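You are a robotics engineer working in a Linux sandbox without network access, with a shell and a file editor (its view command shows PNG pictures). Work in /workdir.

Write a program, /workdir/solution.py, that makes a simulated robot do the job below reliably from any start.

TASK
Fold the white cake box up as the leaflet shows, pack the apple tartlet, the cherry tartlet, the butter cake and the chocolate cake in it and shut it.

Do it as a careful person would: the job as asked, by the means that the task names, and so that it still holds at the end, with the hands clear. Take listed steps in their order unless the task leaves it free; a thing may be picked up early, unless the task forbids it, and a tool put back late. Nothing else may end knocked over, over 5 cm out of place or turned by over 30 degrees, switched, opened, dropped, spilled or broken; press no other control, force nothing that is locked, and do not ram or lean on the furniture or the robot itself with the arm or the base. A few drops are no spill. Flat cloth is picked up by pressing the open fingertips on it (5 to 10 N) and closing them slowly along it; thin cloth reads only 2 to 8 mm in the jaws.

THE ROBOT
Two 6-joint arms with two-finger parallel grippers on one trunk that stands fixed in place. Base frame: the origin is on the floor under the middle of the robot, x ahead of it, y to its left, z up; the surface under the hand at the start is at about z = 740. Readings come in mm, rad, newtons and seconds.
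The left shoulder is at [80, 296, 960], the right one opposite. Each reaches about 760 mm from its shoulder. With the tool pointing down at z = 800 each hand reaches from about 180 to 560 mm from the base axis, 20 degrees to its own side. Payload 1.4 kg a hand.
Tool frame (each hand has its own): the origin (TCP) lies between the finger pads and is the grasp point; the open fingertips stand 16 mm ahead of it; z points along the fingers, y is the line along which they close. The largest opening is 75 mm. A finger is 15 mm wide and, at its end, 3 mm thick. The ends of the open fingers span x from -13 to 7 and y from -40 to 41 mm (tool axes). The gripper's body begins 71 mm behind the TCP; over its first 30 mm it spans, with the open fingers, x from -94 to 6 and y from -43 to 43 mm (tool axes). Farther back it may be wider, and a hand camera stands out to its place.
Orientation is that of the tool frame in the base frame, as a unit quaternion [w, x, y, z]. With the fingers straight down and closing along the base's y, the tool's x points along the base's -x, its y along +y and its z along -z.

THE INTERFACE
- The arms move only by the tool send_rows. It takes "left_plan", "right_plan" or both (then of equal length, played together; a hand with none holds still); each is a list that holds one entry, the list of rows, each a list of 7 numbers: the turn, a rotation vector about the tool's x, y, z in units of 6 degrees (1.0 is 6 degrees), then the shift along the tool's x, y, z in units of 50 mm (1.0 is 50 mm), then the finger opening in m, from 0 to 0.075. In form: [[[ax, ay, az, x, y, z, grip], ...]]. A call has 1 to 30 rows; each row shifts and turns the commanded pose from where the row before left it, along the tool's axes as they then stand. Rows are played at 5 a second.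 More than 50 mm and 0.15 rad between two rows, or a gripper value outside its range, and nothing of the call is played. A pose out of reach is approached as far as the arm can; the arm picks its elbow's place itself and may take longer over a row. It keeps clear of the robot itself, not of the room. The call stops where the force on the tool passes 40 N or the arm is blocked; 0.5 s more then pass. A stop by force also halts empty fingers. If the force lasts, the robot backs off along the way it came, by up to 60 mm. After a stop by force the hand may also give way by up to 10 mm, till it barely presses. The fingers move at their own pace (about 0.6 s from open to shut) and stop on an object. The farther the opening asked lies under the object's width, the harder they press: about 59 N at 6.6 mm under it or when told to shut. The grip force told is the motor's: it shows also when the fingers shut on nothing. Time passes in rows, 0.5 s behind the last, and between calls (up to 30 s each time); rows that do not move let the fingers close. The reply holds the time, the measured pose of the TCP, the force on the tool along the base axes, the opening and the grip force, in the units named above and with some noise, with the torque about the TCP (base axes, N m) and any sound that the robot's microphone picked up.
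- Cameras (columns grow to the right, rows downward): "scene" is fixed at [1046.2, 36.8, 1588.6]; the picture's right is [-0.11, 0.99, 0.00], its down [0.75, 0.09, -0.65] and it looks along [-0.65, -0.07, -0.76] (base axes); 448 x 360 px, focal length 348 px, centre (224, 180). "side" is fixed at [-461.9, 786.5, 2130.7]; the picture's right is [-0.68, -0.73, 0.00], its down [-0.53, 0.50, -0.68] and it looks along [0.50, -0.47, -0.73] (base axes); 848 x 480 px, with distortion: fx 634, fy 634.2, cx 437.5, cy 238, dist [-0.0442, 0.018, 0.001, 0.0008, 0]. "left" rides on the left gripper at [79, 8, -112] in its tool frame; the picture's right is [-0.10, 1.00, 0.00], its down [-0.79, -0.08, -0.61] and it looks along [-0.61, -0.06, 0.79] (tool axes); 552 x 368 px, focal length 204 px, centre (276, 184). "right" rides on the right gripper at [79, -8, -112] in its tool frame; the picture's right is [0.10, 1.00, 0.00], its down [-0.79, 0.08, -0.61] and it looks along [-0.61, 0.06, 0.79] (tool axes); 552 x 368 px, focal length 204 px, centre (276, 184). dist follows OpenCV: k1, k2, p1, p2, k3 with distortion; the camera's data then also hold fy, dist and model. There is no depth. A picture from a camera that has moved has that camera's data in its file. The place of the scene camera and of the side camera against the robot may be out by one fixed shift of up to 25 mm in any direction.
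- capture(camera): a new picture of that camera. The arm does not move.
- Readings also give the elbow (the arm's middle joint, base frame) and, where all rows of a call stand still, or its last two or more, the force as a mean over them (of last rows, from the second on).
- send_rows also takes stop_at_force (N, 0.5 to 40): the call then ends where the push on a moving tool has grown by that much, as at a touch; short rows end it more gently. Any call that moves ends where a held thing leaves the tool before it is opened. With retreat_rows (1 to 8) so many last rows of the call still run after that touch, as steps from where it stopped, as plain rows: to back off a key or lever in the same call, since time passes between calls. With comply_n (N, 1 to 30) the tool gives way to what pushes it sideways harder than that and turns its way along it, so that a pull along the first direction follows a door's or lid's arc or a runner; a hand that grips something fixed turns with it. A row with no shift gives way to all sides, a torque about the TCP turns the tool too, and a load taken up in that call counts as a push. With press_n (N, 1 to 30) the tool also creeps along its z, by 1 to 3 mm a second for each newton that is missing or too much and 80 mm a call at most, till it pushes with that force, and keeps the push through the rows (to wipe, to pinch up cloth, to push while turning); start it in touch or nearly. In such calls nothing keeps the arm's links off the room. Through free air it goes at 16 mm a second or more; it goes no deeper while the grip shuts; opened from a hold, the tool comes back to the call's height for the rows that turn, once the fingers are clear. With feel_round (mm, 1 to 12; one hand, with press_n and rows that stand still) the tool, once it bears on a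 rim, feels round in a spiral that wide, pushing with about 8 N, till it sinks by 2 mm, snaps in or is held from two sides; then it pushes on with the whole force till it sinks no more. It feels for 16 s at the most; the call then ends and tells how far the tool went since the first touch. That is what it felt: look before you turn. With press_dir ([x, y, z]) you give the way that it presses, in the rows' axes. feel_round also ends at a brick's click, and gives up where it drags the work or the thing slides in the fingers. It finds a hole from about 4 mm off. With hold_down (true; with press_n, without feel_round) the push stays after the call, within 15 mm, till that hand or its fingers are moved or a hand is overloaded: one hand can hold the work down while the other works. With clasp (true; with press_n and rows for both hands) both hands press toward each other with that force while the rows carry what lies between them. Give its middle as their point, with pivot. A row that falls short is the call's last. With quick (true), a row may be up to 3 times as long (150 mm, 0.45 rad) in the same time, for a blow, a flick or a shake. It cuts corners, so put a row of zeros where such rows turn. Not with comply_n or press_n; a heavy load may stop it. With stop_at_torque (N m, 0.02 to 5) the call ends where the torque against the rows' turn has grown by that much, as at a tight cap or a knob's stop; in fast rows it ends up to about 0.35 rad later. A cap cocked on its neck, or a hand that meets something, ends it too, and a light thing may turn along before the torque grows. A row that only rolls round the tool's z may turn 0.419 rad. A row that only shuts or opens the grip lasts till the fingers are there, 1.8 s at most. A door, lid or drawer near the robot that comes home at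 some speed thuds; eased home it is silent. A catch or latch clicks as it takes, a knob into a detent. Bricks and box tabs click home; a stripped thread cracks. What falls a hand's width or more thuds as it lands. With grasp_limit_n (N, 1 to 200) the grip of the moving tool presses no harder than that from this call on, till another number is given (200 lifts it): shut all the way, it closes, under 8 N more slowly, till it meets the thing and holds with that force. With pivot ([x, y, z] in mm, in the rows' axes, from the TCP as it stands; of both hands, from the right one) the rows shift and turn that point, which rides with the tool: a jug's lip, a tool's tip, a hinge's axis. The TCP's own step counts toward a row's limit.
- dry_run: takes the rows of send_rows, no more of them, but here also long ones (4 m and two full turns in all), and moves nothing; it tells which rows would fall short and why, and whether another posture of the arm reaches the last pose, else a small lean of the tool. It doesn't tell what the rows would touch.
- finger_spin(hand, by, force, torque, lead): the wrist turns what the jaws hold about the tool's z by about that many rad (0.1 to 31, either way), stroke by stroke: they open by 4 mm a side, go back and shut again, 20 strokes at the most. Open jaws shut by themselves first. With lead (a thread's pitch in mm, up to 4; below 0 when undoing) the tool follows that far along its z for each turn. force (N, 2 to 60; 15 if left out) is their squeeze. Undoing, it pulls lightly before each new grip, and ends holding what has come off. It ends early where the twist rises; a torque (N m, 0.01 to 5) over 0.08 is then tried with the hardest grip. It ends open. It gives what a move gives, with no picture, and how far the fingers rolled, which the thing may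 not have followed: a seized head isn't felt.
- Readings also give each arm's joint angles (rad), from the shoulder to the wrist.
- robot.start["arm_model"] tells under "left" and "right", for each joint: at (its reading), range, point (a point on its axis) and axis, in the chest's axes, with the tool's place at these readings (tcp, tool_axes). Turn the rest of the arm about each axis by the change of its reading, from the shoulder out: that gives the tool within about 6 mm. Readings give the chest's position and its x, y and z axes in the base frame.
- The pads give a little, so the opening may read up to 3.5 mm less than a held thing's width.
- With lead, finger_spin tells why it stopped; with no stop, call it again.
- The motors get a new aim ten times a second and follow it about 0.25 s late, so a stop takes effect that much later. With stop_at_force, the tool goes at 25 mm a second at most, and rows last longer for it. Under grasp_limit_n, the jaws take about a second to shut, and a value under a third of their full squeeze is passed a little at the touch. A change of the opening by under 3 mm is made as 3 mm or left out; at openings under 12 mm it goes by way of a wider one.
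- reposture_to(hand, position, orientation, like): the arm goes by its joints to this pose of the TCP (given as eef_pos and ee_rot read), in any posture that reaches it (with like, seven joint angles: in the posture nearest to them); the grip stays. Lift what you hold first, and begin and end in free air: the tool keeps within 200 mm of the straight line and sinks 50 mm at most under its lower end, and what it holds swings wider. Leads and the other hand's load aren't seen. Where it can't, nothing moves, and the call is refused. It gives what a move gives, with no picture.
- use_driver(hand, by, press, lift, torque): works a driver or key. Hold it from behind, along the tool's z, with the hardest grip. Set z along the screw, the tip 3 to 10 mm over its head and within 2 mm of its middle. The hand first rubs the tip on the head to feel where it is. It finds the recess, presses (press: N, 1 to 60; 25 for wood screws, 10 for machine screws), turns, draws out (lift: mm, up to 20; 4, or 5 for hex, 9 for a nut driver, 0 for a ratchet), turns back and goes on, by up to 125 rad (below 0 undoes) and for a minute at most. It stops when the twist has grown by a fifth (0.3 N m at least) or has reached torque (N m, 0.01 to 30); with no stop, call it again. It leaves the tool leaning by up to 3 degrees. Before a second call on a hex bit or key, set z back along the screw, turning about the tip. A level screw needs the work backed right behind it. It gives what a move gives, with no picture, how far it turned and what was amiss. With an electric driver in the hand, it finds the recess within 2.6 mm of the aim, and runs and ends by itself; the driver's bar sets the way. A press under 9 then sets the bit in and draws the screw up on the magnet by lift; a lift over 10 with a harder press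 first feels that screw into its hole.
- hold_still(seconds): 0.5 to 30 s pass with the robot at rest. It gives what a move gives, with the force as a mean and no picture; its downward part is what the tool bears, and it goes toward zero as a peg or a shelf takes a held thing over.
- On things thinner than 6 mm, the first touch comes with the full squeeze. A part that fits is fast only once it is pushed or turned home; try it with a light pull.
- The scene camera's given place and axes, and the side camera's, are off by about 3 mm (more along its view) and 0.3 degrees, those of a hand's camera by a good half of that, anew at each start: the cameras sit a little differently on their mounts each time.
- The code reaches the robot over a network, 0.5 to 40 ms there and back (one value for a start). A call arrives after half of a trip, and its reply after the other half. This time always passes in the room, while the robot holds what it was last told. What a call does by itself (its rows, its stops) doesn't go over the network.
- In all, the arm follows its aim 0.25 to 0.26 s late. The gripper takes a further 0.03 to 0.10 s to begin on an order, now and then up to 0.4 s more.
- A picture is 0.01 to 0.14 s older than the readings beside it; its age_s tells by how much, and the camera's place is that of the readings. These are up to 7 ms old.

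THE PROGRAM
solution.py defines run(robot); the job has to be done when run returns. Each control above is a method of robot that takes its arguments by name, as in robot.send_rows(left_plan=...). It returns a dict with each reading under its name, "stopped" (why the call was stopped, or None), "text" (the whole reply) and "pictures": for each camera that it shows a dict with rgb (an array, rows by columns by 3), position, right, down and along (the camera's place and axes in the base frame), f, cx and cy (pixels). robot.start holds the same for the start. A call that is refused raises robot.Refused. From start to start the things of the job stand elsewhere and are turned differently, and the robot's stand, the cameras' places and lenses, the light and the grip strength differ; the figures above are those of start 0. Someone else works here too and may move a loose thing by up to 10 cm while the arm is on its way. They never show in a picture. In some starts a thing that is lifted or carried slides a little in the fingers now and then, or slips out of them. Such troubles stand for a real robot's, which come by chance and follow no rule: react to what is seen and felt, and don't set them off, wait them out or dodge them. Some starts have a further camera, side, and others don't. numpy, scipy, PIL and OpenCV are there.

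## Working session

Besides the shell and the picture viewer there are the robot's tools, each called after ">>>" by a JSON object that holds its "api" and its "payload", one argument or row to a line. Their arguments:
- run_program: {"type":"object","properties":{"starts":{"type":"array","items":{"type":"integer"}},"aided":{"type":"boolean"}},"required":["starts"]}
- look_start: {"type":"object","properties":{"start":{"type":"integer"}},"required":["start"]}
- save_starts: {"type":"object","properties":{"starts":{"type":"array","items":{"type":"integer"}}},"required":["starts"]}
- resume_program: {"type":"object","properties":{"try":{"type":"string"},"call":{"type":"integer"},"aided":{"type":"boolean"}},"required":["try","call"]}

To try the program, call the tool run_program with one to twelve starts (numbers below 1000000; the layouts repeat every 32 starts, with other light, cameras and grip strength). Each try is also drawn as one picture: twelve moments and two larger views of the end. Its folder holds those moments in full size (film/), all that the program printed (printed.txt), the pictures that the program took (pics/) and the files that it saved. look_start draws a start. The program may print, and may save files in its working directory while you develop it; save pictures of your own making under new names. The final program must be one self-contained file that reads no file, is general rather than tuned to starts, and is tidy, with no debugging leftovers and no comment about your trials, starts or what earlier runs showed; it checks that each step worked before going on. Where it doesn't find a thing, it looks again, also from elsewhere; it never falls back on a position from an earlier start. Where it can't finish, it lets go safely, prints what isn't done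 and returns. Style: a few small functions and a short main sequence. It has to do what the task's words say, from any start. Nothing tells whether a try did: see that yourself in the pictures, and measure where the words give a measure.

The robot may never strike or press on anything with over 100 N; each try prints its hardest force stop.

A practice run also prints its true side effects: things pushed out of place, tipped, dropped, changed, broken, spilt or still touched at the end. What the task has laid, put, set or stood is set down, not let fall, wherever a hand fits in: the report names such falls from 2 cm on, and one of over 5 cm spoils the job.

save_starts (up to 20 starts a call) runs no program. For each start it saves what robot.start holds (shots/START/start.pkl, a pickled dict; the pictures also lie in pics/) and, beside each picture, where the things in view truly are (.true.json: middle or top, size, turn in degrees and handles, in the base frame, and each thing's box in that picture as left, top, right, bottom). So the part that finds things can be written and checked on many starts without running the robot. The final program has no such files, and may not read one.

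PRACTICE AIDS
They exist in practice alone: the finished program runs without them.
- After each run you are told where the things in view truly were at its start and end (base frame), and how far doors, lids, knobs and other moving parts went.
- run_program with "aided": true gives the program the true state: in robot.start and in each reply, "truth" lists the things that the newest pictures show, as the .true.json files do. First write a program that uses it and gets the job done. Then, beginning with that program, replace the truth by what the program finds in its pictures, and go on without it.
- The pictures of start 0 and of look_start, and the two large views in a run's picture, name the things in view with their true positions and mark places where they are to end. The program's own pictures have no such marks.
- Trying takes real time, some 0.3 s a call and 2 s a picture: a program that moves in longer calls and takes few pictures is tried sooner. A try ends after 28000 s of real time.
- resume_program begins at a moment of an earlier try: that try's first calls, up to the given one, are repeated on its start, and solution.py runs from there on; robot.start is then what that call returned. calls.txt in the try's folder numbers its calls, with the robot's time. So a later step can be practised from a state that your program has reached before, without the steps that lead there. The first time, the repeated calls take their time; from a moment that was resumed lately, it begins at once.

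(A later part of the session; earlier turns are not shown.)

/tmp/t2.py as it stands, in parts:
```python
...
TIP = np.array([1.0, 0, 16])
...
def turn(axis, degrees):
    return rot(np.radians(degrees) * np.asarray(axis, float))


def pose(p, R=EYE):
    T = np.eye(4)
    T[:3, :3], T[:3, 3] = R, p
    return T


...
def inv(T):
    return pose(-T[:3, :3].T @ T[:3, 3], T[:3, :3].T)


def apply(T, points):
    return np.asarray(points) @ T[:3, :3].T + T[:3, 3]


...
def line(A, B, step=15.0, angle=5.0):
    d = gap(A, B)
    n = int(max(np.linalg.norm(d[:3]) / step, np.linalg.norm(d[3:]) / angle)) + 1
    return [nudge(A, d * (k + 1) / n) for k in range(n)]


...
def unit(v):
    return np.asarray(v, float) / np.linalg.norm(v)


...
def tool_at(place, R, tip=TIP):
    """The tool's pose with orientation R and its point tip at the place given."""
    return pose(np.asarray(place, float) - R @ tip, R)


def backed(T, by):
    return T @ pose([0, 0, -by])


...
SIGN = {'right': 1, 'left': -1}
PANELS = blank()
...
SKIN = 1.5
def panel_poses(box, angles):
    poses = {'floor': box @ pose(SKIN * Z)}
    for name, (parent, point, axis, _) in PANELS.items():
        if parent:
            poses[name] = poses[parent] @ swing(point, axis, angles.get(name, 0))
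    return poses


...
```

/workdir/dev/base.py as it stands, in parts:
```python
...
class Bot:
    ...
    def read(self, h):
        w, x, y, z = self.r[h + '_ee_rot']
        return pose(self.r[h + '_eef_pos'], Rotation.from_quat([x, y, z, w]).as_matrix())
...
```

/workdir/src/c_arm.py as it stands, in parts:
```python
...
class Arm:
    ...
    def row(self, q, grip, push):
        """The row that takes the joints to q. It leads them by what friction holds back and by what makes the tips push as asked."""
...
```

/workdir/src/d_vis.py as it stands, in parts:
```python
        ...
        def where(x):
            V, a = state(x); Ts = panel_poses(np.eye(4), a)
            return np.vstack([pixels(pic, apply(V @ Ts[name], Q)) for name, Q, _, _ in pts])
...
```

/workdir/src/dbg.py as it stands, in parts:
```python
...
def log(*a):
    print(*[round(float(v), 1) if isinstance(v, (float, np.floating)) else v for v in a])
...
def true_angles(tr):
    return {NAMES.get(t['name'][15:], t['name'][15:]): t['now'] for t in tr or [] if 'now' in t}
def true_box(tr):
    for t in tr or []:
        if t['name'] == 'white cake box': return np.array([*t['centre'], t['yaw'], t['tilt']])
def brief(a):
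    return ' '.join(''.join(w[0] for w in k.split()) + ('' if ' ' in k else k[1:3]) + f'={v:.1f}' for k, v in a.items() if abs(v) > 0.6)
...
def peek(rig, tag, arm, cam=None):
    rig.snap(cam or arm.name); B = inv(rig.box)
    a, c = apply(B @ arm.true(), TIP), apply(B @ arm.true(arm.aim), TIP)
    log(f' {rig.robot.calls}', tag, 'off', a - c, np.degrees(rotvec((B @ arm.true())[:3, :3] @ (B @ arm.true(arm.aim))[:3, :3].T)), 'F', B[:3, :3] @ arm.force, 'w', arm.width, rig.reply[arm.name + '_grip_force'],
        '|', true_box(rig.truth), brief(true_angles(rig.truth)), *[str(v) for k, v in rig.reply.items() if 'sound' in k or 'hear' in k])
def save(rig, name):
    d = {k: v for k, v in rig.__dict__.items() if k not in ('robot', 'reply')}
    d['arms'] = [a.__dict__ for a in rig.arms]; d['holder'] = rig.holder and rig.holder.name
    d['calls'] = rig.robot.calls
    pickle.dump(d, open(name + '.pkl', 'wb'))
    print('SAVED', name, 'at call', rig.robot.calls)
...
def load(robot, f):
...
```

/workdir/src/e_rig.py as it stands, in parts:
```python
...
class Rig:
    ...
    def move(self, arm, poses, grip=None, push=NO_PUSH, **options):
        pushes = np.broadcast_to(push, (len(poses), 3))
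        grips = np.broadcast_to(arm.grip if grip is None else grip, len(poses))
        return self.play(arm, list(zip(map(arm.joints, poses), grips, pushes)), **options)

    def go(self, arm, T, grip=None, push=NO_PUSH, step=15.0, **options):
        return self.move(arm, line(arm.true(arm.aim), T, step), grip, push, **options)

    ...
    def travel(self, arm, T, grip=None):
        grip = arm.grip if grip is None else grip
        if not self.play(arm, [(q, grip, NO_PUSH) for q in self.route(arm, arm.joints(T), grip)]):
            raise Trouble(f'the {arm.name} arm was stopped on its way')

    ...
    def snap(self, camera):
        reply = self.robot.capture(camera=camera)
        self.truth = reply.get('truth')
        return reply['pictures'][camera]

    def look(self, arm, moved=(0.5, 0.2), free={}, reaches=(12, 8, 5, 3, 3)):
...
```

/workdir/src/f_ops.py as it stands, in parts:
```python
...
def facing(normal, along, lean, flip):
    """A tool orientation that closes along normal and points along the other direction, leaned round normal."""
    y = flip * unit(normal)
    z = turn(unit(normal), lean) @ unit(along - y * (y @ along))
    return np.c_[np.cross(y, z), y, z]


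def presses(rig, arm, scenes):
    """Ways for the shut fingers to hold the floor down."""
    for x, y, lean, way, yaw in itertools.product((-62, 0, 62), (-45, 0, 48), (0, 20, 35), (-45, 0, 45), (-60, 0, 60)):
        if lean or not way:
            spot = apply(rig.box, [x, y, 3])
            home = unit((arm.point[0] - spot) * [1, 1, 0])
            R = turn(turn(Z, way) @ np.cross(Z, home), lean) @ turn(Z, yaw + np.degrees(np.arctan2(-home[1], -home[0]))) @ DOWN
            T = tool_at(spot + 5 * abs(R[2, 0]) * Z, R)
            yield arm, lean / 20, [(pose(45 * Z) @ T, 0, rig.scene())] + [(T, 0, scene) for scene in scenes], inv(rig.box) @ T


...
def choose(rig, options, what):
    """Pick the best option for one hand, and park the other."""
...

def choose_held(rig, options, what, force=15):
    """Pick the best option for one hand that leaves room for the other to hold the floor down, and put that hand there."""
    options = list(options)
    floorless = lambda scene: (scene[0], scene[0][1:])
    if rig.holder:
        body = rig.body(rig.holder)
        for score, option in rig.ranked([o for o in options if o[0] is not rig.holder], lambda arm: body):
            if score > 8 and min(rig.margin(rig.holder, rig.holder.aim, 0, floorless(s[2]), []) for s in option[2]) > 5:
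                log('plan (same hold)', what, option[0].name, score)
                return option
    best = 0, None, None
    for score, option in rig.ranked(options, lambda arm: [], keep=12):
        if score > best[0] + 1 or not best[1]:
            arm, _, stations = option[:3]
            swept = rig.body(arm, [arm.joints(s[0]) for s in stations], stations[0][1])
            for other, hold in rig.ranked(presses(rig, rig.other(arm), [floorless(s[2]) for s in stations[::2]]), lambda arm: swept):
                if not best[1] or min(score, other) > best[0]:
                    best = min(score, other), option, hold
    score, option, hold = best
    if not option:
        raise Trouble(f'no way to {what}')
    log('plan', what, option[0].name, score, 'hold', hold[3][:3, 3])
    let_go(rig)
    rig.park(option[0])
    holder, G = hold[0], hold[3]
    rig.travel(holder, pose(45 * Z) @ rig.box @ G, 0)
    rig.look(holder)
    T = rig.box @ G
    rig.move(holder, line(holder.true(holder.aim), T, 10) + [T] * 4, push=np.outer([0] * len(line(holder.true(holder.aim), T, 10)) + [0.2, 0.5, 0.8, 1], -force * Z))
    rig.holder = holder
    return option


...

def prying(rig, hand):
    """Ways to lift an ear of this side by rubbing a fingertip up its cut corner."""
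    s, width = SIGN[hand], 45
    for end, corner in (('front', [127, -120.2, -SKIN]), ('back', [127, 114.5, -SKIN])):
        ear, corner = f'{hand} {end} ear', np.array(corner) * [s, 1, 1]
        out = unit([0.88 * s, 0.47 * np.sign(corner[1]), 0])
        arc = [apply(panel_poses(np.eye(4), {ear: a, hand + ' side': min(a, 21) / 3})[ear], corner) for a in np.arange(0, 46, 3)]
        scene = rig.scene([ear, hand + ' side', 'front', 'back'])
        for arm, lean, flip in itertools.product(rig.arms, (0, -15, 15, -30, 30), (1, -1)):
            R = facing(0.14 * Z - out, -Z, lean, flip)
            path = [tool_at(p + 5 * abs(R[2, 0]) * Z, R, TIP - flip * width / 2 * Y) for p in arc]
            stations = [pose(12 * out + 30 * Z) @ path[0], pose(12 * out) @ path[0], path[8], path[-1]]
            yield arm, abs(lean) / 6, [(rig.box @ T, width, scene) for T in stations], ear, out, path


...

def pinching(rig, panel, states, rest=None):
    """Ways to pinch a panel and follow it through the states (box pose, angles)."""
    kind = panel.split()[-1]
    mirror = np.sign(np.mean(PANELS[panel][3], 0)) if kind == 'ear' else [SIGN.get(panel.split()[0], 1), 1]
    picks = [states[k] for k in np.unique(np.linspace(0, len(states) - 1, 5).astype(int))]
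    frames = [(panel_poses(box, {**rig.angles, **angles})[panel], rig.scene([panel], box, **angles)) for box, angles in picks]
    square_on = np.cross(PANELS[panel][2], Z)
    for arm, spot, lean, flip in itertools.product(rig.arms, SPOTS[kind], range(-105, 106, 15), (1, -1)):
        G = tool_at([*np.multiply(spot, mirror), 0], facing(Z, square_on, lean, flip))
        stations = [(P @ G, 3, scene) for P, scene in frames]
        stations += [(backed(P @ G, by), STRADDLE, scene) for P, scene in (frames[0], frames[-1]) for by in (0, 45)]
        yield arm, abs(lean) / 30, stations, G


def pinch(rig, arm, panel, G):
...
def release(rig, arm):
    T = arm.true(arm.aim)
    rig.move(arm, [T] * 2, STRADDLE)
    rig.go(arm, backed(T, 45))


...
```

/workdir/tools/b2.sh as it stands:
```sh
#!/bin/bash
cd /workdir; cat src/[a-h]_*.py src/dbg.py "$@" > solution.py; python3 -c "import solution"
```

```bash
cd /workdir && python3 - <<'E'
s=open('src/f_ops.py').read()
a=s.index('def prying'); b=s.index('def pinching')
s=s[:a]+'''def prying(rig, ear):
    """Ways to raise an ear by rubbing a fingertip up its corner, and the side by pushing that corner inward."""
    side, width = PANELS[ear][0], 55
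    s, e = np.sign(np.mean(PANELS[ear][3], 0))
    corner, out = [s * 132, 105 if e > 0 else -111, -SKIN], unit([s, 0.15 * e, 0])
    bends = [(3.3 * k, 1.2 * k) for k in range(10)] + [(33, a) for a in np.arange(12, 36, 2.5)]
    arc = [apply(panel_poses(np.eye(4), {ear: a, side: b})[ear], corner) for a, b in bends]
    inward = [turn(-s * Y, b / 2) @ (-s * X) for a, b in bends]
    scene = rig.scene([ear, side, 'front', 'back', 'floor'])
    for arm, lean, flip in itertools.product(rig.arms, (0, -15, 15, -30, 30), (1, -1)):
        R = facing(0.12 * Z - out, -Z, lean, flip)
        path = [tool_at(p + 5 * abs(R[2, 0]) * Z, R, TIP - flip * width / 2 * Y) for p in arc]
        stations = [pose(12 * out + 30 * Z) @ path[0], pose(12 * out) @ path[0], path[9], path[-1]]
        yield arm, abs(lean) / 6, [(rig.box @ T, width, scene) for T in stations], path, inward


def pry(rig, ear, force=7):
    side = PANELS[ear][0]
    s, e = np.sign(np.mean(PANELS[ear][3], 0))
    arm, _, stations, path, inward = choose_held(rig, prying(rig, ear), 'pry up a side', lambda x, y: x * s >= 0 and y * e >= 0, 22)
    rig.travel(arm, stations[0][0], stations[0][1])
    rig.look(arm)
    box = rig.box
    play = lambda rows: rig.move(arm, [box @ pose(off * s * X + up * Z) @ T for T, off, up, _ in rows], push=[box[:3, :3] @ row[3] for row in rows])
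    play([(path[0], off, up, press * inward[0] - down * Z) for off, up, press, down in
          ((11, 18, 0, 0), (10, 9, 0, 0), (10, 4, 0, 0), (10, 1, 0, 0), (10, 0, 0, 1), (7, 0, 1, 1), (3, 0, 1.5, 1), (0, 0, 2.5, 1), (0, 0, 4, 1), (0, 0, 5.5, 1), (0, 0, force, 1))])
    peek(rig, 'edge', arm)
    play([(T, 0, 0, force * d + 1.5 * Z) for T, d in zip(path[1:10], inward[1:10])]); peek(rig, 'ear', arm)
    play([(T, 0, 0, force * d + 1.5 * Z) for T, d in zip(path[10:], inward[10:])]); peek(rig, 'side', arm)
    play([(path[-1], off, 0, press * inward[-1]) for off, press in ((0, force * 0.6), (2, force * 0.3), (6, 0), (14, 0), (26, 0), (34, 0))])
    rig.angles.update({ear: 12, side: 12})
    rig.look(arm, free={ear: 12, side: 8})


def lifting(rig, side):
    """Ways to put a finger under the raised edge of a side and bend that up."""
    s, scene = SIGN[side.split()[0]], rig.scene([side])
    for arm, y, width, roll, lean, flip in itertools.product(rig.arms, (0, -35, 35), (45, 70), (48, 40), (0, -15, 15, -30, 30), (1, -1)):
        def at(radius, angle, up=2):
            R = facing(turn(s * Y, roll - 0.4 * angle) @ (-s * X), -Z, lean, flip)
            p = np.array([s * 86.5, y, up + 5 * abs(R[2, 0])]) + turn(-s * Y, angle) @ (s * radius * X)
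            return tool_at(p, R, TIP - flip * width / 2 * Y)
        path = [at(62, 0, 25), at(58, 0)] + [at(37 - a / 10, a) for a in range(0, 71, 5)]
        yield arm, abs(lean) / 6 + (48 - roll) / 3, [(rig.box @ path[k], width, scene) for k in (0, 1, 2, 9, -1)], path


def lift_side(rig, side):
    s = SIGN[side.split()[0]]
    arm, _, stations, path = choose_held(rig, lifting(rig, side), 'get under a side', lambda x, y: x * s >= 0, 22)
    rig.travel(arm, stations[0][0], stations[0][1])
    rig.look(arm)
    path, inward = [rig.box @ T for T in path], -s * rig.box[:3, 0]
    rig.move(arm, line(path[0], path[1], 5) + line(path[1], path[2], 5)); peek(rig, 'under', arm)
    rig.move(arm, path[3:], push=[(1 + 3 * np.sin(a)) * inward + 3 * np.cos(a) * Z for a in np.linspace(0, 1.2, len(path) - 3)]); peek(rig, 'up', arm)
    rig.go(arm, pose(-20 * inward) @ path[-1])
    rig.go(arm, backed(pose(-25 * inward) @ path[-1], 35))
    rig.angles[side] = 50
    rig.look(arm, free={side: 10})


'''+s[b:]
s=s.replace("def presses(rig, arm, scenes):","def presses(rig, arm, scenes, where):").replace("        if lean or not way:","        if (lean or not way) and where(x, y):")
s=s.replace("def choose_held(rig, options, what, force=15):","def choose_held(rig, options, what, where=lambda x, y: True, force=15):").replace("for s in stations[::2]]), lambda","for s in stations[::2]], where), lambda")
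s=s.replace("    if rig.holder:\n        body","    if rig.holder and where(*rig.spot):\n        body").replace("inv(rig.box) @ T\n","inv(rig.box) @ T, (x, y)\n").replace("    rig.holder = holder\n","    rig.holder, rig.spot = holder, hold[4]\n").replace("'hold', hold[3][:3, 3]","'hold', hold[4]")
open('src/f_ops.py','w').write(s)
E
cat >> src/dbg.py <<'E'
def cheat(rig, cam='scene'):
    rig.snap(cam); a = true_angles(rig.truth); rig.angles.update(a); log('  cheat', true_box(rig.truth), brief(a))
E
cat > dev/f2.py <<'E'
def run(robot):
    rig = load(robot, '014_start20/cal')
    side = 'right side'
    pry(rig, 'right back ear'); cheat(rig, 'right'); save(rig, 'pry')
    if rig.angles[side] < 6: return
    lift_side(rig, side); cheat(rig, 'right'); save(rig, 'lift')
    sweep = lambda a, b: [(rig.box, {side: v}) for v in np.linspace(a, b, int(abs(b - a) / 5) + 2)]
    arm, _, _, G = choose(rig, pinching(rig, side, sweep(rig.angles[side], 115)), 'fold')
    follow = lambda states, g=None: rig.move(arm, [panel_poses(box, {**rig.angles, **angles})[side] @ G for box, angles in states], g)
    pinch(rig, arm, side, G); peek(rig, 'pinched', arm)
    a = rig.angles[side]
    for top, wait in ((80, 0), (80, 10), (90, 0), (112, 0)):
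        follow(sweep(a, top), 0); peek(rig, f'bent {top}', arm)
        if wait: rig.robot.hold_still(seconds=wait)
        a = top - 20
        follow(sweep(top, a)); follow(sweep(a, a), 45); peek(rig, 'open', arm)
        if top == 90: rig.robot.hold_still(seconds=10); peek(rig, 'later', arm)
    release(rig, arm); cheat(rig, 'right'); save(rig, 'fold')
E
tools/b2.sh dev/f2.py
```

```text
(no output)
```

>>> {"api": "resume_program", "payload": {
  "try": "014_start20",
  "call": 15,
  "aided": true
}}

```text
start 20: the program ran to its end; ended at 59 s after 16 calls; force stops 0; side effects: cake box is still touched; picture: runs/015_start20/film.png
truly, at the start (base frame, mm): white cake box middle [403.0, 38.0, 741.0], turned -104.0 degrees; apple tartlet middle [360.0, 291.0, 757.0], turned 1.0 degrees; white cake box inside top [405.0, 38.0, 743.0], turned -104.0 degrees; cherry tartlet middle [359.0, 377.0, 757.0], turned 41.0 degrees; butter cake middle [294.0, -331.0, 757.0], turned -6.0 degrees; chocolate cake middle [380.0, -324.0, 757.0], turned 34.0 degrees; white cake box right side middle [377.0, -69.0, 741.0], turned to 0.0 degrees (shut 90.0, open 0.0); white cake box right front ear middle [280.0, -44.0, 741.0], turned to -0.0 degrees (shut 90.0, open 0.0); white cake box left front ear middle [333.0, 169.0, 741.0], turned to -0.0 degrees (shut 90.0, open 0.0); white cake box right back ear middle [471.0, -92.0, 741.0], turned to 0.0 degrees (shut 90.0, open 0.0); white cake box front wall middle [308.0, 62.0, 741.0], turned to -0.0 degrees (shut 90.0, open 0.0); white cake box wall top middle [282.0, 68.0, 741.0], turned to -0.0 degrees (shut 90.0, open 0.0); white cake box inner wall middle [257.0, 75.0, 741.0], turned to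 0.0 degrees (shut 90.0, open 0.0); white cake box left side middle [430.0, 145.0, 741.0], turned to 0.0 degrees (shut 90.0, open 0.0); white cake box back wall middle [498.0, 15.0, 741.0], turned to -0.0 degrees (shut 90.0, open 0.0); tartlet board middle [359.0, 334.0, 744.0], turned 1.0 degrees
truly, at the end (base frame, mm): white cake box middle [404.0, 39.0, 741.0], turned -104.0 degrees; apple tartlet middle [360.0, 291.0, 757.0], turned 1.0 degrees; white cake box inside top [405.0, 39.0, 743.0], turned -104.0 degrees; cherry tartlet middle [359.0, 377.0, 757.0], turned 41.0 degrees; butter cake middle [294.0, -331.0, 757.0], turned -6.0 degrees; chocolate cake middle [380.0, -324.0, 757.0], turned 34.0 degrees; white cake box right back ear middle [472.0, -91.0, 742.0], turned to -0.0 degrees (shut 90.0, open 0.0); white cake box front wall middle [308.0, 62.0, 742.0], turned to 0.0 degrees (shut 90.0, open 0.0); white cake box back wall middle [499.0, 16.0, 741.0], turned to 0.0 degrees (shut 90.0, open 0.0); white cake box left side middle [429.0, 146.0, 742.0], turned to 0.0 degrees (shut 90.0, open 0.0); white cake box right side middle [378.0, -68.0, 742.0], turned to 0.5 degrees (shut 90.0, open 0.0); white cake box right lid wing middle [568.0, -103.0, 742.0], turned to 0.0 degrees (shut 90.0, open 0.0); white cake box wall top middle [282.0, 68.0, 742.0], turned to 0.0 degrees (shut 90.0, open 0.0); white cake box left front ear middle [332.0, 169.0, 742.0], turned to 0.0 degrees (shut 90.0, open 0.0); white cake box right front ear middle [281.0, -45.0, 742.0], turned to 0.0 degrees (shut 90.0, open 0.0); white cake box inner wall middle [257.0, 74.0, 742.0], turned to -0.0 degrees (shut 90.0, open 0.0)
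truly, parts that move: white cake box right side turns from 90 (shut) to 0 (open) degrees: 0 at the start, 0 to 0.5 on the way, 0.5 at the end; white cake box right front ear turns from 90 (shut) to 0 (open) degrees: -0 at the start, -0 to -0 on the way, 0 at the end; white cake box left front ear turns from 90 (shut) to 0 (open) degrees: -0 at the start, -0 to -0 on the way, 0 at the end; white cake box right back ear turns from 90 (shut) to 0 (open) degrees: 0 at the start, 0 to 0 on the way, -0 at the end; white cake box front wall turns from 90 (shut) to 0 (open) degrees: -0 at the start, -0 to -0 on the way, 0 at the end; white cake box wall top turns from 90 (shut) to 0 (open) degrees: -0 at the start, -0 to -0 on the way, 0 at the end; white cake box inner wall turns from 90 (shut) to 0 (open) degrees: 0 at the start, 0 to 0 on the way, -0 at the end; white cake box left side turns from 90 (shut) to 0 (open) degrees: 0 at the start, 0 to 0 on the way, 0 at the end
plan pry up a side right 20.0 hold (0, 0)
  look18 182 195 306 [-1.7  0.1  0.1 -0.   0.2  0.4] 
  look22 131 131 202 [-0.  -1.4 -1.1  0.  -0.1 -0.2] 
 24 edge off [-2.8 -1.6  0.2] [-0.4  0.5 -0.3] F [ 6.5 -0.   1.2] w 55.7 3.1 | [ 403.   38.  741. -104.    0.] 
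 26 ear off [-40.7  -1.    4.4] [1.1 8.  1.2] F [-1.5  0.4 -0.9] w 55.0 0.1 | [ 404.   39.  741. -104.    0.] 
 28 side off [-30.1   2.9  -8.4] [1.7 8.5 1. ] F [-1.5  1.1 -0.9] w 55.0 0.1 | [ 404.   39.  741. -104.    0.] 
  look30 134 135 210 [ 0.7 -1.8 -1.4  0.1 -0.1  0.2] right back ear:-0.0/-0.0 right side:-0.1/0.5
  cheat [ 404.   39.  741. -104.    0.] 
SAVED pry at call 31
```

```bash
cd /workdir && ls -la . src dev tools && wc -l src/*.py
```

```text
.:
total 84
drwxr-xr-x 10 agent agent  4096 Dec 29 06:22 .
drwxr-xr-x 22 root  root   4096 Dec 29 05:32 ..
drwxr-xr-x  2 agent agent  4096 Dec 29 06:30 dev
drwxr-xr-x  2 agent agent  4096 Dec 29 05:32 pics
drwxr-xr-x 16 agent agent  4096 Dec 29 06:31 runs
drwxr-xr-x 34 agent agent  4096 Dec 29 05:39 shots
-rw-r--r--  1 agent agent 39840 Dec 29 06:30 solution.py
drwxr-xr-x  2 agent agent  4096 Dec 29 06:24 src
drwxr-xr-x  3 agent agent  4096 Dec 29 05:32 start0
drwxr-xr-x  2 agent agent  4096 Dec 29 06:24 tools
drwxr-xr-x  2 agent agent  4096 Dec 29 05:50 view

dev:
total 92
drwxr-xr-x  2 agent agent 4096 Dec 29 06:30 .
drwxr-xr-x 10 agent agent 4096 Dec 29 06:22 ..
-rw-r--r--  1 agent agent 2938 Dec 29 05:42 base.py
-rw-r--r--  1 agent agent 5679 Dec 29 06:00 core.py
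-rw-r--r--  1 agent agent 2197 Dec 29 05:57 dbg.py
-rw-r--r--  1 agent agent 1157 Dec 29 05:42 e1.py
-rw-r--r--  1 agent agent 1395 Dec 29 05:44 e2.py
-rw-r--r--  1 agent agent 1109 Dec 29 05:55 e3.py
-rw-r--r--  1 agent agent 1674 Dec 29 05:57 e4.py
-rw-r--r--  1 agent agent  964 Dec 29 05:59 e5.py
-rw-r--r--  1 agent agent 1505 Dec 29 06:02 e6.py
-rw-r--r--  1 agent agent 1551 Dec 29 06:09 e7.py
-rw-r--r--  1 agent agent 2236 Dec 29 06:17 e8.py
-rw-r--r--  1 agent agent  339 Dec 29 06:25 f1.py
-rw-r--r--  1 agent agent 1077 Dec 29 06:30 f2.py
-rw-r--r--  1 agent agent 1651 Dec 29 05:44 kin.py
-rw-r--r--  1 agent agent 4181 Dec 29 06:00 rig.py
-rw-r--r--  1 agent agent 7181 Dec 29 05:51 vis.py
-rw-r--r--  1 agent agent 7009 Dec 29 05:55 vis2.py

src:
total 56
drwxr-xr-x  2 agent agent  4096 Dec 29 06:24 .
drwxr-xr-x 10 agent agent  4096 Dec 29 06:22 ..
-rw-r--r--  1 agent agent  2561 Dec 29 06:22 a_geo.py
-rw-r--r--  1 agent agent  2248 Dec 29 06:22 b_box.py
-rw-r--r--  1 agent agent  7106 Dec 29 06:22 c_arm.py
-rw-r--r--  1 agent agent  5279 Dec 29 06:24 d_vis.py
-rw-r--r--  1 agent agent  3564 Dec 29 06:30 dbg.py
-rw-r--r--  1 agent agent  7445 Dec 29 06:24 e_rig.py
-rw-r--r--  1 agent agent 10560 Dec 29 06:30 f_ops.py

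tools:
total 76
drwxr-xr-x  2 agent agent 4096 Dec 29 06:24 .
drwxr-xr-x 10 agent agent 4096 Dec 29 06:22 ..
-rw-r--r--  1 agent agent 1140 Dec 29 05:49 an1.py
-rw-r--r--  1 agent agent  608 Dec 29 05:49 an2.py
-rw-r--r--  1 agent agent 1894 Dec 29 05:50 an3.py
-rw-r--r--  1 agent agent 2764 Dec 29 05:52 an4.py
-rw-r--r--  1 agent agent 3413 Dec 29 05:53 an5.py
-rw-r--r--  1 agent agent  751 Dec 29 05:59 an6.py
-rwxr-xr-x  1 agent agent  124 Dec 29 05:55 b.sh
-rwxr-xr-x  1 agent agent  104 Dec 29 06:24 b2.sh
-rw-r--r--  1 agent agent  825 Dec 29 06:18 beam.py
-rw-r--r--  1 agent agent 1120 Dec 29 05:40 geom.py
-rwxr-xr-x  1 agent agent  792 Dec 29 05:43 m.py
-rw-r--r--  1 agent agent  826 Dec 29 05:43 ortho.py
-rw-r--r--  1 agent agent 1405 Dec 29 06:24 plan1.py
-rw-r--r--  1 agent agent  769 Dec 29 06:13 reach.py
-rw-r--r--  1 agent agent  766 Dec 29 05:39 summ.py
-rw-r--r--  1 agent agent  842 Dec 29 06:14 top.py
-rw-r--r--  1 agent agent 1044 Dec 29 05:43 util.py
  108 src/a_geo.py
   47 src/b_box.py
  129 src/c_arm.py
   96 src/d_vis.py
   57 src/dbg.py
  153 src/e_rig.py
  204 src/f_ops.py
  794 total
```

```bash
cd /workdir && cat src/a_geo.py src/b_box.py src/c_arm.py
```

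```text
import itertools

import cv2
import numpy as np

# Lengths are in mm, angles in degrees (joints: rad), forces in N. Poses are 4 x 4 matrices.
TABLE = 740.0
X, Y, Z = EYE = np.eye(3)
DOWN = np.diag([-1.0, 1, -1])
TIP = np.array([1.0, 0, 16])


class Trouble(Exception):
    """A step did not work out."""


def rot(v):
    return cv2.Rodrigues(np.asarray(v, float))[0]


def rotvec(R):
    return cv2.Rodrigues(np.ascontiguousarray(R))[0].ravel()


def turn(axis, degrees):
    return rot(np.radians(degrees) * np.asarray(axis, float))


def pose(p, R=EYE):
    T = np.eye(4)
    T[:3, :3], T[:3, 3] = R, p
    return T


def on_table(x, y, yaw=0):
    return pose([x, y, TABLE], turn(Z, yaw))


def swing(point, axis, degrees):
    """The motion that turns about an axis through a point."""
    R = turn(axis, degrees)
    return pose((EYE - R) @ point, R)


def inv(T):
    return pose(-T[:3, :3].T @ T[:3, 3], T[:3, :3].T)


def apply(T, points):
    return np.asarray(points) @ T[:3, :3].T + T[:3, 3]


def nudge(T, v):
    return T @ pose(v[:3], rot(np.radians(v[3:6])))


def gap(A, B):
    """The nudge that takes pose A to pose B."""
    D = inv(A) @ B
    return np.r_[D[:3, 3], np.degrees(rotvec(D[:3, :3]))]


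def line(A, B, step=15.0, angle=5.0):
    d = gap(A, B)
    n = int(max(np.linalg.norm(d[:3]) / step, np.linalg.norm(d[3:]) / angle)) + 1
    return [nudge(A, d * (k + 1) / n) for k in range(n)]


def square(M):
    u, _, vt = np.linalg.svd(np.array(M, float))
    return u @ vt


def unit(v):
    return np.asarray(v, float) / np.linalg.norm(v)


def wrap(degrees):
    return (degrees + 180) % 360 - 180


def tool_at(place, R, tip=TIP):
    """The tool's pose with orientation R and its point tip at the place given."""
    return pose(np.asarray(place, float) - R @ tip, R)


def backed(T, by):
    return T @ pose([0, 0, -by])


def block(T, low, high):
    """An obstacle: the cuboid between two corners in the frame T."""
    low, high = np.array(low, float), np.array(high, float)
    return np.c_[inv(T @ pose((low + high) / 2))[:3], (high - low) / 2]


def room(balls, blocks):
    """Least distance between balls (x, y, z, radius) and blocks."""
    blocks = np.asarray(blocks)
    d = np.abs(blocks[:, :, :3] @ balls[:, :3].T + blocks[:, :, 3:4]) - blocks[:, :, 4:]
    return (np.linalg.norm(np.maximum(d, 0), axis=1) + np.minimum(d.max(1), 0) - balls[:, 3]).min()


def apart(a, b):
    """Least distance between two sets of balls."""
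    return (np.linalg.norm(a[:, None, :3] - b[:, :3], axis=2) - a[:, 3:] - b[:, 3]).min()


# The blank in its own frame: origin under the middle of the floor, x to the right side, y to the lid.
def mirrored(half):
    return half + [(-x, y) for x, y in half[::-1]]


def blank():
    """Each panel's parent, a point and the axis of its crease, and its outline."""
    panels = {
        'floor': (None, None, None, mirrored([(86.5, -74), (86.5, 74)])),
        'front': ('floor', -74 * Y, -X, mirrored([(86.5, -121), (86.5, -74)])),
        'top': ('front', -121 * Y, -X, mirrored([(83.5, -128), (83.5, -121)])),
        'inner': ('top', -128 * Y, -X, mirrored([(30, -171.5), (31, -174.5), (64, -174.5), (65, -171.5), (81.3, -171.5), (83.7, -128)])),
        'back': ('floor', 74 * Y, X, mirrored([(86.5, 74), (86.5, 120.7)])),
        'lid': ('back', 120.7 * Y, X, mirrored([(83, 120.7), (83, 259)])),
        'flap': ('lid', 259 * Y, X, mirrored([(77.5, 259), (66, 297.5)])),
    }
    for hand, s in SIGN.items():
        side = hand + ' side'
        for name, parent, point, axis, outline in (
            (side, 'floor', s * 86.5 * X, -s * Y, [(86.5, -70.7), (134, -70.7), (134, 70.7), (86.5, 70.7)]),
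            (hand + ' front ear', side, -70.7 * Y, -X, [(88.5, -129.5), (122, -129.5), (132, -111), (132, -70.7), (88.5, -70.7)]),
            (hand + ' back ear', side, 70.7 * Y, X, [(89, 70.7), (132, 70.7), (132, 105), (122, 124), (89, 124)]),
            (hand + ' wing', 'lid', s * 82 * X, -s * Y, [(82, 124.5), (98, 133.5), (111, 150), (121.5, 170), (121.5, 237), (82, 252)]),
        ):
            panels[name] = parent, point, axis, [(s * x, y) for x, y in outline][::s]
    return panels


SIGN = {'right': 1, 'left': -1}
PANELS = blank()
SLOTS = [[(s * 47.5 + a, -67 + b) for a, b in ((-18.3, -2.2), (-18.3, 2.2), (18.3, 2.2), (18.3, -2.2))] for s in (1, -1)]
SKIN = 1.5


def panel_poses(box, angles):
    poses = {'floor': box @ pose(SKIN * Z)}
    for name, (parent, point, axis, _) in PANELS.items():
        if parent:
            poses[name] = poses[parent] @ swing(point, axis, angles.get(name, 0))
    return poses


def panel_blocks(box, angles):
    return {name: block(T, [*np.min(PANELS[name][3], 0), -SKIN], [*np.max(PANELS[name][3], 0), SKIN])
            for name, T in panel_poses(box, angles).items()}


def finger_balls():
    balls = []
    for h, thick in ((1, 2.2), (8, 3.7), (16, 5.4), (25, 7.3), (35, 9.5), (47, 15), (60, 23), (72, 28)):
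        for x in np.linspace(6 - thick / 2, min(-4 - h, 30 - 1.6 * h) + thick / 2, 2 + h // 14):
            balls += [(x, s * thick / 2, 16 - h, thick / 2) for s in (1, -1)]
    return np.array(balls)


FINGERS = finger_balls()
HAND = np.array([(79, 0, -112, 24), (42, 0, -115, 12), (12, 0, -115, 12), (-44, 0, -110, 32), (-44, 0, -140, 32)]
                + [(x, y, -82, 17) for x in (-78, -44, -10) for y in (-28, 0, 28)], float)
STAND = [block(np.eye(4), (-90, -430, 790), (165, 430, 851)), block(np.eye(4), (-120, -80, 0), (60, 80, 1600))]


class Arm:
    """One arm: its kinematics, how far it truly is from its readings, and the rows that steer it."""

    # The unknown errors: joint offsets, sag per N m, play of the wrist, gain of two joints, base pose,
    # camera mount, and what is left over at a single picture.
    SPREAD = np.r_[1, 1.5, 1.5, 2.5, 2.5, 4, 0.07, 0.1, 0.3, 0.4, 0.3, 1.0, 0.5, 4, 4, 4, 0.6, 1, 0.3, np.repeat([1.7, 0.2, 0.9, 0.2], 3)]
    TYPICAL = np.r_[np.zeros(6), 0.03, 0.05, 0.5, 0.5, 0.25, np.zeros(20)]
    STIFFNESS = np.array([80, 80, 80, 10, 10, 10])
    MASS = np.array([0, 1.5, 1.0, 0.47, 0.37, 0.55])
    FRICTION = np.radians([0.18, 0.7, 0.5, 0.33, 0.38, 0.42])
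    DROOP = np.radians([0, 0.3, -0.3, 0, 0, 0])

    def __init__(self, start, name):
        model = start['arm_model'][name]
        self.name = name
        self.used = [i for i, a in enumerate(model['axis']) if np.any(a)]
        chest = pose(start['chest position'], square(start['chest axes']).T)
        self.at, self.range, point, axis = (np.array(model[k], float)[self.used] for k in ('at', 'range', 'point', 'axis'))
        self.point, self.axis = apply(chest, point), np.array([chest[:3, :3] @ unit(a) for a in axis])
        self.point[4] = self.point[5] + self.axis[5] * (self.axis[5] @ (self.point[4] - self.point[5]))
        self.tool = chest @ pose(model['tcp'], square(model['tool_axes']).T)
        self.errors = self.TYPICAL.copy()
        self.hear(start)
        self.rebase()
        self.grip = self.width

    def chain(self, q):
        """The tool's pose as it is read, and the joints' places and axes."""
        R, p, points, axes = EYE, np.zeros(3), np.zeros((6, 3)), np.zeros((6, 3))
        for i in range(6):
            points[i], axes[i] = R @ self.point[i] + p, R @ self.axis[i]
            R = R @ rot(self.axis[i] * (q[i] - self.at[i]))
            p = points[i] - R @ self.point[i]
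        return pose(p, R) @ self.tool, points, axes

    def solve(self, T):
        """The joint angles for a pose, not checked against their ranges."""
        across, bend, roll = self.axis[[1, 4, 5]]
        out = np.cross(across, Z)
        flat = lambda v: complex(v @ out, v[2])
        M = T @ inv(self.tool)
        wrist = apply(M, self.point[4]) - self.point[0]
        yaw = np.angle(complex(wrist @ out, wrist @ across))
        R = rot(-yaw * Z) @ M[:3, :3]
        tilt = np.arccos(np.clip(R @ roll @ across, -1, 1)) - np.arccos(roll @ across)
        tilt *= -np.sign(np.cross(bend, roll) @ across)
        pitch = np.angle(flat(rot(tilt * bend) @ roll) / flat(R @ roll))
        rest = rot(-tilt * bend) @ rot(-pitch * across) @ R
        spin = np.arctan2(np.cross(bend, rest @ bend) @ roll, bend @ rest @ bend)
        shoulder, upper, fore, last = (flat(v) for v in np.diff(self.point[:5], axis=0))
        reach = flat(rot(-yaw * Z) @ wrist) - shoulder - last * np.exp(-1j * pitch)
        elbow = np.arccos(np.clip((abs(reach) ** 2 - abs(upper) ** 2 - abs(fore) ** 2) / (2 * abs(upper * fore)), -1, 1))
        fold = elbow + np.angle(fore / upper)
        lift = np.angle((upper + fore * np.exp(-1j * fold)) / reach)
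        return np.radians(wrap(np.degrees(self.at + [yaw * self.axis[0, 2], lift, fold, pitch - lift - fold, tilt, spin])))

    def slack(self, q):
        """Degrees left to the nearest joint limit or to a stretched elbow."""
        return np.degrees(min((q - self.range[:, 0]).min(), (self.range[:, 1] - q).min(), q[2] - 0.45))

    def bend(self, q, x):
        """How far the joints truly are from their readings q, given the errors x."""
        T, points, axes = self.chain(q)
        middles = np.r_[(points[:-1] + points[1:]) / 2, [apply(T, [-40, 0, -100])]]
        arms = np.cumsum((self.MASS[:, None] * middles)[::-1], 0)[::-1] - np.cumsum(self.MASS[::-1])[::-1, None] * points
        load = 9.81e-3 * (arms[:, 0] * axes[:, 1] - arms[:, 1] * axes[:, 0])
        d = x[:6].copy()
        d[1:5] += x[6:10] * load[1:5]
        d[3] += x[10] * np.tanh(load[3] / 0.05)
        d[[0, 4]] += x[11:13] * (q[[0, 4]] - [0.5, 1.57])
        return np.radians(d)

    def base(self, x):
        return nudge(pose(self.point[0]), x[13:19]) @ pose(-self.point[0])

    def true(self, q=None, x=None):
        """Where the tool truly is at the readings q."""
        q, x = self.q if q is None else q, self.errors if x is None else x
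        return nudge(self.base(x) @ self.chain(q + self.bend(q, x))[0], x[25:31])

    def joints(self, T):
        """The readings at which the tool truly is at T."""
        x = self.errors
        real = self.solve(inv(self.base(x)) @ T @ inv(nudge(np.eye(4), x[25:31])))
        return real - self.bend(real, x)

    def balls(self, q, width, T=None):
        """The fingers, and the rest of the arm, as balls."""
        T, points = self.true(q) if T is None else T, self.chain(q)[1]
        fingers = FINGERS[:, :3] + np.sign(FINGERS[:, 1:2]) * Y * width / 2
        links = np.r_[points[4:5], np.linspace(points[3], points[2], 6), np.linspace(points[2], points[1], 6)[1:]]
        return (np.c_[apply(T, fingers), FINGERS[:, 3]],
                np.r_[np.c_[apply(T, HAND[:, :3]), HAND[:, 3]], np.c_[links, np.full(len(links), 40)]])

    def hear(self, reply):
        w, *v = reply[self.name + '_ee_rot']
        self.read = pose(reply[self.name + '_eef_pos'], rot(2 * np.arctan2(np.linalg.norm(v), w) * unit(v)))
        self.q = (np.array(reply[self.name + '_joint angles'])[self.used] + self.solve(self.read)) / 2
        self.width, self.force = reply[self.name + '_width'], np.array(reply[self.name + '_force'])

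    def rebase(self):
        self.sent, self.aim, self.lead = self.read, self.q, np.zeros(6)

    def row(self, q, grip, push):
        """The row that takes the joints to q. It leads them by what friction holds back and by what makes the tips push as asked."""
        T, points, axes = self.chain(q)
        give = np.cross(axes, apply(T, TIP) - points) @ push / 1000 / self.STIFFNESS
        self.lead = np.clip(self.lead + (q - self.aim) / 0.006, -1, 1)
        self.aim, self.grip = q, grip
        d = gap(self.sent, self.chain(np.clip(q + self.lead * self.FRICTION - self.DROOP + give, *self.range.T))[0])
        d /= max(1, np.linalg.norm(d[:3]) / 49, np.linalg.norm(d[3:]) / 8.5)
        self.sent = nudge(self.sent, d)
        return [*map(float, d[3:] / 6), *map(float, d[:3] / 50), float(np.clip(grip, 0, 75) / 1000)]
```

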